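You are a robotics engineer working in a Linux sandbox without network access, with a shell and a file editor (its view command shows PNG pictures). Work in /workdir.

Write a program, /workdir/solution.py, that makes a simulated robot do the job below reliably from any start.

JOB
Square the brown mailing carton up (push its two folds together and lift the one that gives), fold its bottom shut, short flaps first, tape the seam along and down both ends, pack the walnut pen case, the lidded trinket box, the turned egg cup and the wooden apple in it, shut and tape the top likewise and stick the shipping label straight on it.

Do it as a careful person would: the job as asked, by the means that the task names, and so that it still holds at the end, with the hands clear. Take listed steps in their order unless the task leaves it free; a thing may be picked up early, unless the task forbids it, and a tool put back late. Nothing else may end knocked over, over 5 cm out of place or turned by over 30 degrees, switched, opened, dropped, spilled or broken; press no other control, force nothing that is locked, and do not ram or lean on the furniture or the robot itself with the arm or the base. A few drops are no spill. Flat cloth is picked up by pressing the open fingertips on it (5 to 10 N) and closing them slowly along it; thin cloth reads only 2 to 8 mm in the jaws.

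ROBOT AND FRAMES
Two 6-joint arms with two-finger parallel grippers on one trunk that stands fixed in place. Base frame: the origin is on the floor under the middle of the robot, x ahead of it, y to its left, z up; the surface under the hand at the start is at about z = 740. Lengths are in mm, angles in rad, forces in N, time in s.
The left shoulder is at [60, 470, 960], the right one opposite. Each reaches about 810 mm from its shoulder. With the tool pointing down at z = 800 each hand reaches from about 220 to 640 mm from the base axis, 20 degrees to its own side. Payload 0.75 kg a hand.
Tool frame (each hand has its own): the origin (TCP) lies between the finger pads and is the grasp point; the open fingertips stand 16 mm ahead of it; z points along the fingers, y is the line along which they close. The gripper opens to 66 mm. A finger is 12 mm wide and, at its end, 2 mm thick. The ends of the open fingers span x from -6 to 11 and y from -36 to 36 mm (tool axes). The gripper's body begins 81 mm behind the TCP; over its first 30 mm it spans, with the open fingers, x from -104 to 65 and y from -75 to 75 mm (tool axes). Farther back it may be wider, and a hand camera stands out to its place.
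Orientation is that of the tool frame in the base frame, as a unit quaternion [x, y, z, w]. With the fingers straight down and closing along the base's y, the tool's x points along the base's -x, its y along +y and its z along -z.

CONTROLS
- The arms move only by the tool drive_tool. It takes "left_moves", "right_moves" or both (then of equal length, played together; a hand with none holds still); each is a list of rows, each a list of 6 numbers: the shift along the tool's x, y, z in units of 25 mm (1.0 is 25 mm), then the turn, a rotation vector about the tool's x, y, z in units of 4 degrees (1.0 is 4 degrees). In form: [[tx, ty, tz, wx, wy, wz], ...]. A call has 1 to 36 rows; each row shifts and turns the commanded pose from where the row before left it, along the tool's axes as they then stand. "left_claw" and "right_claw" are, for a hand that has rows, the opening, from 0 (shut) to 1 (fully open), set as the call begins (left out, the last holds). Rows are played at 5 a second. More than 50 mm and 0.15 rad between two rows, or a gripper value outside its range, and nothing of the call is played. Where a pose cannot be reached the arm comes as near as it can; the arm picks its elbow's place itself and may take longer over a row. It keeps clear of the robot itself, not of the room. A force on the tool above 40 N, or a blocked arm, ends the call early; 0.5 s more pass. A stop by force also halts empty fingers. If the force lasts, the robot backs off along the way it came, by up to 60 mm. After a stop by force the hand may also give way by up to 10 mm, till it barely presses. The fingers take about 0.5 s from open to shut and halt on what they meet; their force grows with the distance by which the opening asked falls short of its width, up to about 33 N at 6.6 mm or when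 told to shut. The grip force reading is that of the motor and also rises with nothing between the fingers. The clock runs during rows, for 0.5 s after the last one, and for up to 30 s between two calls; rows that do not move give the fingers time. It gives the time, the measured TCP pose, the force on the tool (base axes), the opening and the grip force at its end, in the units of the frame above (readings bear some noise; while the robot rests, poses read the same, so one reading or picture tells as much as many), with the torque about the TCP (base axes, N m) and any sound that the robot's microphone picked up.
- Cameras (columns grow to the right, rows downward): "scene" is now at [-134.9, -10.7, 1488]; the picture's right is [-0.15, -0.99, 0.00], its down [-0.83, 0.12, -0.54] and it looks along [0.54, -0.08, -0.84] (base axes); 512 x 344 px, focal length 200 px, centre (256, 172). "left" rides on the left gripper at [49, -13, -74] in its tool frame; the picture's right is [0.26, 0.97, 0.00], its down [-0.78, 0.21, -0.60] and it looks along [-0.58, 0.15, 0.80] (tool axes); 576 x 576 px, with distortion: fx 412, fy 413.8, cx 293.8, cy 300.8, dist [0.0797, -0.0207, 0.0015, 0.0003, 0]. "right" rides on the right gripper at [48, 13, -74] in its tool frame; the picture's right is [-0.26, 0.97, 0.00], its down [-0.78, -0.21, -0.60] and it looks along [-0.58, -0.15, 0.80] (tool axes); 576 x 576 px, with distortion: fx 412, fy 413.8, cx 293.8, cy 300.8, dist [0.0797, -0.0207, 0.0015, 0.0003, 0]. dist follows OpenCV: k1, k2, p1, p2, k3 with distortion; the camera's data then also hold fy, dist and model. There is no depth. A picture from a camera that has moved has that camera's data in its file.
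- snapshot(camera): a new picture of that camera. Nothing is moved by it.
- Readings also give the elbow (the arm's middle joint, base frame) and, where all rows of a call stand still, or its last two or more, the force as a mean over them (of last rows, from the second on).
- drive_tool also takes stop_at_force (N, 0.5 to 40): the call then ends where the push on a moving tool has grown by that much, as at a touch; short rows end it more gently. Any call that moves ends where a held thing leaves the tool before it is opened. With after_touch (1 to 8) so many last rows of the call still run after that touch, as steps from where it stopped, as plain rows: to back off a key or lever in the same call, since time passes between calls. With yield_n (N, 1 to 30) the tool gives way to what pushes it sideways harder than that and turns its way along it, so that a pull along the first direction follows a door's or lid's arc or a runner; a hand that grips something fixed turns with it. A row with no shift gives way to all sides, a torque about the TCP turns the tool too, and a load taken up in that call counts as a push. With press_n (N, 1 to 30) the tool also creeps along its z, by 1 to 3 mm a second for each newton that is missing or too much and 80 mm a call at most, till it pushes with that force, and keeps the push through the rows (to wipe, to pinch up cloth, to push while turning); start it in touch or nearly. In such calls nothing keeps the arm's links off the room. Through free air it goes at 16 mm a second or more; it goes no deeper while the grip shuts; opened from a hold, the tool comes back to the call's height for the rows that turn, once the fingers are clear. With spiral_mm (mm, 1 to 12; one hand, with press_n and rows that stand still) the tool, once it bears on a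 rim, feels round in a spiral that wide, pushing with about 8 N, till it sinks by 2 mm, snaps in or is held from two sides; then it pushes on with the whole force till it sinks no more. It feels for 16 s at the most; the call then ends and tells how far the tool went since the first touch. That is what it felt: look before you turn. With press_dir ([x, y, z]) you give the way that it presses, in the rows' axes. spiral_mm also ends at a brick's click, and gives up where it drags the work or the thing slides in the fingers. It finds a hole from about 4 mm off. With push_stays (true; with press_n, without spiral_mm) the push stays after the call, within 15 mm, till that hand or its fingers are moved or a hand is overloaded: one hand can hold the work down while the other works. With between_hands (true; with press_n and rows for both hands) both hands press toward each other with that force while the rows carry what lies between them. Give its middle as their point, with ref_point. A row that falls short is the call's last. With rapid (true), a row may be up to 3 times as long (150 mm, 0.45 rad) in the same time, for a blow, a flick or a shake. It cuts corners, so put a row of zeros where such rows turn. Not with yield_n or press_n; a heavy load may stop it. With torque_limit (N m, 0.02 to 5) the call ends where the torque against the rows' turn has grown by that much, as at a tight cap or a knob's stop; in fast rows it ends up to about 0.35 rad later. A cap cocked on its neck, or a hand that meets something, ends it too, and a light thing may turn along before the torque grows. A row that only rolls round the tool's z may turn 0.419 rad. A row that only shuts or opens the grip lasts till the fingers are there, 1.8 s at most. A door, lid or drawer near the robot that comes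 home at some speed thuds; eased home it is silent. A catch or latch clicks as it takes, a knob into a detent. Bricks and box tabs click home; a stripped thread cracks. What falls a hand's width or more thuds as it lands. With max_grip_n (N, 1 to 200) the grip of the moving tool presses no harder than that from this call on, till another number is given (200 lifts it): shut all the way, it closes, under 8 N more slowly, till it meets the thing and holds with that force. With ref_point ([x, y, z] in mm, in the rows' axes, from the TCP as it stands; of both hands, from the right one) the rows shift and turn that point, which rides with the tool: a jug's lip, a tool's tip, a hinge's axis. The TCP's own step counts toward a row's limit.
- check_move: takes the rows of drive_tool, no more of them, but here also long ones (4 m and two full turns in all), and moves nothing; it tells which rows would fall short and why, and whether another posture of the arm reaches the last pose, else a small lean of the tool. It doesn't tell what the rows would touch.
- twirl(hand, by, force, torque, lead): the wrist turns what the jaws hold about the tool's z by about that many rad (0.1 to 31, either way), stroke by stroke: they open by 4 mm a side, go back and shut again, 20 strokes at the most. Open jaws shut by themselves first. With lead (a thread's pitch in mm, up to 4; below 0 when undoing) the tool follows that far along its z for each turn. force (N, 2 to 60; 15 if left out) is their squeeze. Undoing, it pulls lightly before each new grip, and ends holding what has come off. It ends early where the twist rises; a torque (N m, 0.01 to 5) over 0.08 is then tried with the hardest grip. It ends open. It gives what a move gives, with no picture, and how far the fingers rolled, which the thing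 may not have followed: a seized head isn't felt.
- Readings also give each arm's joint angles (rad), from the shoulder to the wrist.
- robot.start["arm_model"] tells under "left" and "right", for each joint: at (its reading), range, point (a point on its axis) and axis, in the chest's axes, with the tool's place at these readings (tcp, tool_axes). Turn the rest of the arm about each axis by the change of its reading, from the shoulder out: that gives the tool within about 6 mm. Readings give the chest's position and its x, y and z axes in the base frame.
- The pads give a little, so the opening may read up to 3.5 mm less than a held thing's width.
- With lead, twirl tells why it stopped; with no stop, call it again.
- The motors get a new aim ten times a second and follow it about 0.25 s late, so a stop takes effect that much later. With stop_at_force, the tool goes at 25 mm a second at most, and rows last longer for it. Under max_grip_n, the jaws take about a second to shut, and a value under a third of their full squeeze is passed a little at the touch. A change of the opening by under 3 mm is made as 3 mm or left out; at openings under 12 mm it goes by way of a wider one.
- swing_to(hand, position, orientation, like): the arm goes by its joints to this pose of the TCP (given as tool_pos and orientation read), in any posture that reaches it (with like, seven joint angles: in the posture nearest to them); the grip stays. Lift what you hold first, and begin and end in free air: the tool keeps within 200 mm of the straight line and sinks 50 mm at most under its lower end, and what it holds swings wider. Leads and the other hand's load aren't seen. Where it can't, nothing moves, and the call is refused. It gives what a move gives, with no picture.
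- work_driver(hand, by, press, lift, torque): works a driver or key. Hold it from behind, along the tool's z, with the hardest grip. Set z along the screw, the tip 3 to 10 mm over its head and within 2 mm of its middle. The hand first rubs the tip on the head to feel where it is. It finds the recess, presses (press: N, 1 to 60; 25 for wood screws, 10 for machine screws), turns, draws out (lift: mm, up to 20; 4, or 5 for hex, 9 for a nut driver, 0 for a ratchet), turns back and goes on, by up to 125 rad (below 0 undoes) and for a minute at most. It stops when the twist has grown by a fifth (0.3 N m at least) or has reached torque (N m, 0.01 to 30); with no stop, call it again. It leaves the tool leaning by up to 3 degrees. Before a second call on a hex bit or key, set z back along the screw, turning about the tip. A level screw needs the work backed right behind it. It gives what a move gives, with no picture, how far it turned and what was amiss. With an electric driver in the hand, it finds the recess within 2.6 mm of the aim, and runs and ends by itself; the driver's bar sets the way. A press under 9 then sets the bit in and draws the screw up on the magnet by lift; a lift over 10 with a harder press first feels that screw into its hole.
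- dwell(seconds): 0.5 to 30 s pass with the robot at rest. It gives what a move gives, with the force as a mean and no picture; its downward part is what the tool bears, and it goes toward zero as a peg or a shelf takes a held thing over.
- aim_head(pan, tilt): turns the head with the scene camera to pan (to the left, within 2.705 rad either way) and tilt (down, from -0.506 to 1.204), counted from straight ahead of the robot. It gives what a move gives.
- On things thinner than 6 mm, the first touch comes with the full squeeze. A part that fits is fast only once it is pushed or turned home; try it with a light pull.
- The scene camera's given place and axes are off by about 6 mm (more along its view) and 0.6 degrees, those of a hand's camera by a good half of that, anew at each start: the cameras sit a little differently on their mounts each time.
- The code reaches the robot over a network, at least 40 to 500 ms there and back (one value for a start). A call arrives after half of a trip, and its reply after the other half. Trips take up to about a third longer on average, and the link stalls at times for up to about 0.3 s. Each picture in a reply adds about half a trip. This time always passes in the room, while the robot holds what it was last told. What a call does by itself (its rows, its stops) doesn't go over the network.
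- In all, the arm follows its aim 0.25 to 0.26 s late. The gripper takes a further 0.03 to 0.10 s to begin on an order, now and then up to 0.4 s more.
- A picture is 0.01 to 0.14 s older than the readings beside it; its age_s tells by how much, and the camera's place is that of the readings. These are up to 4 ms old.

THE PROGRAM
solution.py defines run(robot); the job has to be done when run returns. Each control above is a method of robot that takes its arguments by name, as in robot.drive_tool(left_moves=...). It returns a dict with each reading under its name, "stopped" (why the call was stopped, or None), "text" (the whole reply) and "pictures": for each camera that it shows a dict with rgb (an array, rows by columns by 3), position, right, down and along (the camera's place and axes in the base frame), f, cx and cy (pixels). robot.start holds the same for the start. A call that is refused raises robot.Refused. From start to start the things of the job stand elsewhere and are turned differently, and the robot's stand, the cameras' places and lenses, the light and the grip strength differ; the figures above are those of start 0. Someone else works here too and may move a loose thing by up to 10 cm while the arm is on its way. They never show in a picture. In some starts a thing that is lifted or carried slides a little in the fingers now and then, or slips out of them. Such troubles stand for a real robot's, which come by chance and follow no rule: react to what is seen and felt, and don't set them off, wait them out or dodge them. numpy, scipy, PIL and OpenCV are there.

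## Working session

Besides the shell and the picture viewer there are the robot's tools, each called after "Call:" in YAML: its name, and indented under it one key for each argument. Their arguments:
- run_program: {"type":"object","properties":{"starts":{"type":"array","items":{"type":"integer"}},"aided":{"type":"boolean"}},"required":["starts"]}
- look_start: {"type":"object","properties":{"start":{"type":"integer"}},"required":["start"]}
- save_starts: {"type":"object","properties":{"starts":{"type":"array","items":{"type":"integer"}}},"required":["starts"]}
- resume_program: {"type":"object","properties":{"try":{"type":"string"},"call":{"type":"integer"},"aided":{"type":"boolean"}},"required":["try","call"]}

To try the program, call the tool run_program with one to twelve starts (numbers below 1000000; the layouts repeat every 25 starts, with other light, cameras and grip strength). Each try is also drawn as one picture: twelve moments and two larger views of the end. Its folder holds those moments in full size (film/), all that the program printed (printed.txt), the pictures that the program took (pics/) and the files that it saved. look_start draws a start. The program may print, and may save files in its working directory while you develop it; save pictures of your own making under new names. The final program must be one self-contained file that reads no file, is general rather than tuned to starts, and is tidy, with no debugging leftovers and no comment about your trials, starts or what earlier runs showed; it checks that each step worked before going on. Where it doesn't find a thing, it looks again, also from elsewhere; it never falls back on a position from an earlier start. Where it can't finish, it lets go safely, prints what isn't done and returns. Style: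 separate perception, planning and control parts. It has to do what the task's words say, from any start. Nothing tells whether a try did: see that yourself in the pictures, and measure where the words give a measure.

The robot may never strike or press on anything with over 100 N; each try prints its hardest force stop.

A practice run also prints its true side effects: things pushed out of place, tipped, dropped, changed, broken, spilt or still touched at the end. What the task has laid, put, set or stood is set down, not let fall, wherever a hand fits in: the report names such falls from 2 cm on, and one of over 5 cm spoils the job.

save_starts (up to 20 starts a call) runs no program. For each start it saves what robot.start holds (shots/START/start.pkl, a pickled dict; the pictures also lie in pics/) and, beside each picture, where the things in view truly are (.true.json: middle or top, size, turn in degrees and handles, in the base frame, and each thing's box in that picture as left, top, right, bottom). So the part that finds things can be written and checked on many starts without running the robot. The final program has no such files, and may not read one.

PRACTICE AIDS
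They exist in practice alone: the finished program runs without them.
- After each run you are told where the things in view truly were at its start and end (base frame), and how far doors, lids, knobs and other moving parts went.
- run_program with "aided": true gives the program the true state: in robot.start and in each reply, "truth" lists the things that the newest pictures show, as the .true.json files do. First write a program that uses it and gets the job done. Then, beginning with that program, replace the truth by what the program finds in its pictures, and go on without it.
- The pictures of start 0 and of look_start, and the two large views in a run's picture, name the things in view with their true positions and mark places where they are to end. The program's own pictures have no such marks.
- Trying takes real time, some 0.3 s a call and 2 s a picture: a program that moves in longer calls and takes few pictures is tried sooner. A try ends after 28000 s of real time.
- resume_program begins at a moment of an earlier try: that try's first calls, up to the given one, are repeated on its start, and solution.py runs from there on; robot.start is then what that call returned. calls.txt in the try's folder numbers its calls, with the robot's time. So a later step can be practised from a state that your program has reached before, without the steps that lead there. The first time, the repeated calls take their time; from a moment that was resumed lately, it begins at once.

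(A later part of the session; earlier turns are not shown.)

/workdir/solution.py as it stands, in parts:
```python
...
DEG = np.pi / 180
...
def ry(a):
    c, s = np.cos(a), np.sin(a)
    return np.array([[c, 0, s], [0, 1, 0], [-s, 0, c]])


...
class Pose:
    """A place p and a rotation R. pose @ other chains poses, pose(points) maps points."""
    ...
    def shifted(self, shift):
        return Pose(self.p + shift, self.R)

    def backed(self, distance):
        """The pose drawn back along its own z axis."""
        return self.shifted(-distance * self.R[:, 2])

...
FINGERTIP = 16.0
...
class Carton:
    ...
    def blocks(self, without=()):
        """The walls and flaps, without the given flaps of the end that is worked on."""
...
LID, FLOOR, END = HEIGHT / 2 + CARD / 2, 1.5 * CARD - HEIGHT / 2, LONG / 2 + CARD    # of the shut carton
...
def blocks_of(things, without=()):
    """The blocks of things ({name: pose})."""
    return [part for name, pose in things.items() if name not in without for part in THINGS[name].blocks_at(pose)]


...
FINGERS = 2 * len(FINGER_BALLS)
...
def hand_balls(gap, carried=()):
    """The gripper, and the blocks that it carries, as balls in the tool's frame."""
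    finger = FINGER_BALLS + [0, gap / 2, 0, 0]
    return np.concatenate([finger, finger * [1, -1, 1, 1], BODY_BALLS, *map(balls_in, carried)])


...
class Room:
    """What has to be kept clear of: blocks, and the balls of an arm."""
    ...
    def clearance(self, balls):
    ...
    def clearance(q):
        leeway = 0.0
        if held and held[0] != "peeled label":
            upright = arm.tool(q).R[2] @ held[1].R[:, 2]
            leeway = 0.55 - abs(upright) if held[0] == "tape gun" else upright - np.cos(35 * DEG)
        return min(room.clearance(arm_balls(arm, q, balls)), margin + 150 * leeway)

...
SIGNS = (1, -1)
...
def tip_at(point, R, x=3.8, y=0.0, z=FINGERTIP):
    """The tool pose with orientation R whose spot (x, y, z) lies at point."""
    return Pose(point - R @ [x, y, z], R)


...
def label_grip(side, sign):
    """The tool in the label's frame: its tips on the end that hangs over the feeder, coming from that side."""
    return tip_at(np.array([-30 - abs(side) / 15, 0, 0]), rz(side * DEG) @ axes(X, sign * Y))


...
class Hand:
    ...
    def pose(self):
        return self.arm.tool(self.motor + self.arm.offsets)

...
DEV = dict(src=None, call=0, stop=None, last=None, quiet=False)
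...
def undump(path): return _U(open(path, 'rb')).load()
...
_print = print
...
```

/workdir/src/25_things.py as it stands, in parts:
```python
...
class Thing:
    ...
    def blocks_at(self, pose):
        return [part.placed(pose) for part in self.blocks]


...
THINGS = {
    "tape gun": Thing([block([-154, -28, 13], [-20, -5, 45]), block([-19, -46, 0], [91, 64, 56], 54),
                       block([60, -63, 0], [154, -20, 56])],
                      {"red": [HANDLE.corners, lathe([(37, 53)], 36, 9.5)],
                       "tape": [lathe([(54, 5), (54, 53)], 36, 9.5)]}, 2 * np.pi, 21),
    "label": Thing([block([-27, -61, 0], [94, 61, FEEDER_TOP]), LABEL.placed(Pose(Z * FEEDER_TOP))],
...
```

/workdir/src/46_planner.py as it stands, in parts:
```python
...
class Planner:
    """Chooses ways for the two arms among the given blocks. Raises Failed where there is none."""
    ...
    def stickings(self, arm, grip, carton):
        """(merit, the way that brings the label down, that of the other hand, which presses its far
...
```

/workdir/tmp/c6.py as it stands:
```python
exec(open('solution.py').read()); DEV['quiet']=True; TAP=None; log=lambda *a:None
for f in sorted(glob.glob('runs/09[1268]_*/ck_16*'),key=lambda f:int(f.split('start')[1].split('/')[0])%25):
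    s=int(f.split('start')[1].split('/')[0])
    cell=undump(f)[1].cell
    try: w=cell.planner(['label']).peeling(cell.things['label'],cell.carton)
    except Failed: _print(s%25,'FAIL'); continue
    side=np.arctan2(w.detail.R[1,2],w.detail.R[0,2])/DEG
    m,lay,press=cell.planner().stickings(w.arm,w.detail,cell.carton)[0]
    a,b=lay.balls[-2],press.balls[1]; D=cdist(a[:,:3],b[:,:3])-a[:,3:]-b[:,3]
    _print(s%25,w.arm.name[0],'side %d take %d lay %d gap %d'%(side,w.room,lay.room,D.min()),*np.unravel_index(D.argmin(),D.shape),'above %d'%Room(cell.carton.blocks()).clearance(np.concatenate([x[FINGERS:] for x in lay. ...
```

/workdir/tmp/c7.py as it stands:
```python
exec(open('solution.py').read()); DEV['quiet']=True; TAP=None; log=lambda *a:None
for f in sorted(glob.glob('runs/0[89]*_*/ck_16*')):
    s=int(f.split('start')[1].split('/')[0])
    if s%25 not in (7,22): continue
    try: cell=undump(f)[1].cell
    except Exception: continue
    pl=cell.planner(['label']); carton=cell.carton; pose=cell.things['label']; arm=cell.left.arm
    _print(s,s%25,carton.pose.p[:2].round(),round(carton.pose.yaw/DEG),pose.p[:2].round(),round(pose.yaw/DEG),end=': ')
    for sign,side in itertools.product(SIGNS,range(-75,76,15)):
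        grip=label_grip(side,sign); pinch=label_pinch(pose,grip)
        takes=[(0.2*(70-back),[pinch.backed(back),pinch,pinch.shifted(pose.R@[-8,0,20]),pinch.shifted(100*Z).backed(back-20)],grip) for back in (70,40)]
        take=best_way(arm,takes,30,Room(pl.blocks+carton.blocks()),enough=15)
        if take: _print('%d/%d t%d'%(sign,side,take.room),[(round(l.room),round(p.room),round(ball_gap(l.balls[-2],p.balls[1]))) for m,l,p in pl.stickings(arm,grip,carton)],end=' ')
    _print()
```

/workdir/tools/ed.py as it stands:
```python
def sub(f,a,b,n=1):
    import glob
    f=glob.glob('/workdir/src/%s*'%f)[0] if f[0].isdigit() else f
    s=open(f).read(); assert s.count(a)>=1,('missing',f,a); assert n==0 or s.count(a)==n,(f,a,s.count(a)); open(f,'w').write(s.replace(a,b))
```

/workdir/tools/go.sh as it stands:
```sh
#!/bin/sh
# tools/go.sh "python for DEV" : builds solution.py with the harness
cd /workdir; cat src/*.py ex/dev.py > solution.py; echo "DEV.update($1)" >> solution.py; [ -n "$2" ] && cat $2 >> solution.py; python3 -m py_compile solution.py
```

```bash
cd /workdir && sed -i 's/pl.stickings(arm,grip,carton)/cell.planner().stickings(arm,grip,carton)/' tmp/c7.py; python3 tmp/c7.py | grep ' 22 '; python3 - <<'E'
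exec(open('solution.py').read()); DEV['quiet']=True; TAP=None; log=lambda *a:None
cell=undump(glob.glob('runs/098_start197/ck_16*')[0])[1].cell; carton=cell.carton
feeder=Room(blocks_of({'label':cell.things['label']})); lid=Room(carton.blocks()); b=hand_balls(8)
def descent(pose, grip, tilt):
    length = 50 - grip([3.8, 0, FINGERTIP])[0]
    return [pose @ tip_at(np.array([50 - length * np.cos(a), 0, 2 + length * np.sin(a)]), ry(tilt * DEG) @ grip.R)
            for a in np.linspace(40, 3 + 2.5 * (length - 80), 5) * DEG]
for sign,side in ((1,-45),(-1,-45),(1,-75),(-1,-30)):
  for flap in SIGNS:
    o=[]
    for x in (-30,-15,0,15,30):
        goal=carton.pose@Pose([x,33*flap,LID]); d=descent(goal,label_grip(side,sign),25); d+=[d[-1].shifted(goal.R@[-25,0,2])]; d+=[d[-1].backed(35),d[-1].backed(70)]
        B=[np.c_[p(b[:,:3]),b[:,3]] for p in d]
        o.append('%d: lid %d fd %s'%(x,min(lid.clearance(e[FINGERS:]) for e in B),[round(feeder.clearance(e)) for e in B[4:]]))
    _print(sign,side,flap,*o)
E
```

```text
97 22 [380. -79.] -47 [456. 112.] 30: 1/-75 t11 [] 1/-60 t5 [] 1/-45 t21 [(16, 59, 58)] 1/-30 t5 [(39, 59, 61), (57, 60, 61)] -1/-75 t4 [] -1/-60 t2 [] -1/-45 t20 [(3, 59, 57)] -1/-30 t7 [(24, 59, 60), (47, 60, 60)] 
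147 22 [376. -75.] -46 [454. 112.] 30: 1/-75 t8 [] 1/-60 t4 [] 1/-45 t17 [(16, 59, 58)] 1/-30 t1 [(40, 59, 61), (52, 60, 61)] -1/-75 t4 [] -1/-60 t2 [] -1/-45 t18 [(4, 59, 57)] -1/-30 t4 [(25, 59, 60), (48, 60, 60)] 
197 22 [378. -71.] -46 [457. 109.] 30: 1/-75 t11 [] 1/-60 t5 [] 1/-45 t11 [(15, 58, 58)] -1/-75 t4 [] -1/-60 t2 [] -1/-45 t18 [(2, 58, 57)] -1/-30 t1 [(24, 58, 60), (47, 60, 60)] 
1 -45 1 -30: lid 38 fd [30, 36, 47, 63] -15: lid 31 fd [20, 36, 44, 59] 0: lid 22 fd [15, 27, 35, 49] 15: lid 10 fd [12, 19, 29, 38] 30: lid 2 fd [9, 15, 22, 30]
1 -45 -1 -30: lid 4 fd [61, 67, 64, 74] -15: lid 4 fd [58, 64, 60, 67] 0: lid -5 fd [56, 61, 58, 62] 15: lid -19 fd [55, 59, 56, 59] 30: lid -16 fd [57, 56, 54, 57]
-1 -45 1 -30: lid 40 fd [15, 30, 41, 61] -15: lid 30 fd [6, 24, 30, 50] 0: lid 21 fd [2, 12, 21, 38] 15: lid 14 fd [0, 5, 16, 29] 30: lid 12 fd [-2, 3, 14, 22]
-1 -45 -1 -30: lid 10 fd [30, 33, 44, 57] -15: lid -2 fd [29, 32, 43, 53] 0: lid -16 fd [29, 31, 41, 51] 15: lid -17 fd [28, 31, 41, 51] 30: lid -19 fd [31, 30, 41, 43]
1 -75 1 -30: lid 44 fd [-12, -1, -6, 4] -15: lid 40 fd [-12, -10, -6, -2] 0: lid 39 fd [-12, -10, -6, -2] 15: lid 39 fd [-12, -10, -6, -2] 30: lid 39 fd [-9, -10, -6, -2]
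1 -75 -1 -30: lid -17 fd [37, 41, 24, 16] -15: lid -17 fd [37, 39, 18, 5] 0: lid -19 fd [37, 39, 15, -2] 15: lid -19 fd [35, 39, 12, -2] 30: lid -19 fd [36, 37, 8, -2]
-1 -30 1 -30: lid 40 fd [41, 46, 70, 87] -15: lid 30 fd [31, 44, 63, 80] 0: lid 20 fd [24, 39, 54, 71] 15: lid 6 fd [20, 29, 46, 61] 30: lid -6 fd [17, 24, 36, 51]
-1 -30 -1 -30: lid 29 fd [51, 62, 78, 98] -15: lid 17 fd [48, 55, 72, 89] 0: lid 4 fd [47, 51, 67, 82] 15: lid -10 fd [45, 50, 61, 77] 30: lid -16 fd [44, 48, 58, 74]
```

```bash
cd /workdir && python3 - <<'E'
import sys; sys.path.insert(0,'tools')
from ed import sub
sub('46','''Its detail is the grip."""
        plans = []
''','''Its detail is the grip."""
        plans, later = [], Planner(self.left, self.right, self.blocks + THINGS["label"].blocks_at(pose))
''')
sub('46','''in self.stickings(arm, grip, carton)[:1]''','''in later.stickings(arm, grip, carton)[:1]''')
E
tools/go.sh "tries=12"; python3 tmp/c6.py | tr '|' '\n' | awk '{print $1,$4,$6,$8}' | tr '\n' ';'; sed -n 40,62p tools/mock.py; cp -r src tmp/src_100
```

```text
0 0 20 35;0 0 15 29;1 0 16 31;1 0 18 32;2 -59 17 31;2 -59 17 32;3 0 25 31;3 0 19 31;4 0 13 28;4 0 18 26;5 -59 17 23;5 -59 17 27;6 0 14 35;7 -75 4 19;7 -75 4 15;7 -75 4 14;8 -59 17 43;8 -59 17 39;8 -59 17 43;9 -59 17 53;10 -14 15 14;10 -45 30 59;11 -59 17 32;12 0 20 30;13 -45 19 59;13 -45 18 54;14 0 52 30;15 0 49 31;16 -45 30 59;17 0 50 26;18 0 41 27;20 0 15 35;21 0 50 31;21 0 50 28;22 -45 11 14;23 -59 17 34;23 -59 17 34;23 -59 17 45;24 0 9 30;   ;    return '<'.join(out)
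where2=lambda:' '.join(f.name for f in traceback.extract_stack())
find_on_table=lambda v,l,s,g=None,*a:g if s<4 else None
_follow=Body.follow; SEEN=set()
def follow(b,paths,claws=None,*a,**k):
    cell=b.robot.cell; n=max(map(len,paths.values())); w=where()
    for i in range(0,n,2):
        B={h:arm_balls(h.arm,paths[h][min(i,len(paths[h])-1)] if h in paths else h.q,hand_balls((claws or {}).get(h,h.gap) or h.gap,h.carried)) for h in b.hands.values()}
        hits=[('arms',ball_gap(*B.values())+4)]
        for h in paths:
            hits+=[(h.name+' '+nm,Room(THINGS[nm].blocks_at(p)).clearance(B[h])+3) for nm,p in cell.things.items() if not(nm=='label' and 'take_label' in w+where2() or nm=='pen case' and 'rake' in w)]+[(h.name+' fixture',Room(cell.fixtures).clearance(B[h])+3),(h.name+' limit',100*(h.arm.spare(paths[h][min(i,len(paths[h])-1)])+.01))]
        for h in paths:
            if h.held and h.held[0] in ITEMS:
                q=paths[h][min(i,len(paths[h])-1)]; B[h]=np.r_[arm_balls(h.arm,q,hand_balls(h.gap)),dots((h.arm.tool(q)@h.held[1])(THINGS[h.held[0]].skin))]
                hits=[x for x in hits if x[0]!=h.name+' label']+[(h.name+' label (real, '+h.held[0]+')',Room(THINGS['label'].blocks_at(cell.things['label'])).clearance(B[h])-2)]
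        for nm,c in hits:
            if c<0 and (nm,w) not in SEEN: SEEN.add((nm,w)); print('   HIT',nm,round(c),w)
    if b.right in paths and b.right.held and b.right.held[0]=='tape gun' and 'begin' in w+'begin'*('lay_gun' in w and sys._getframe(1).f_code.co_name=='travel'):
        gz=max(abs(b.right.arm.tool(q).R[2,2]) for q in paths[b.right])
        if V or gz>.66: print('   gz %.2f'%gz,len(paths[b.right]),w)
    return _follow(b,paths,claws,*a,**k)
Body.follow=follow
def calibrate_(c):
```

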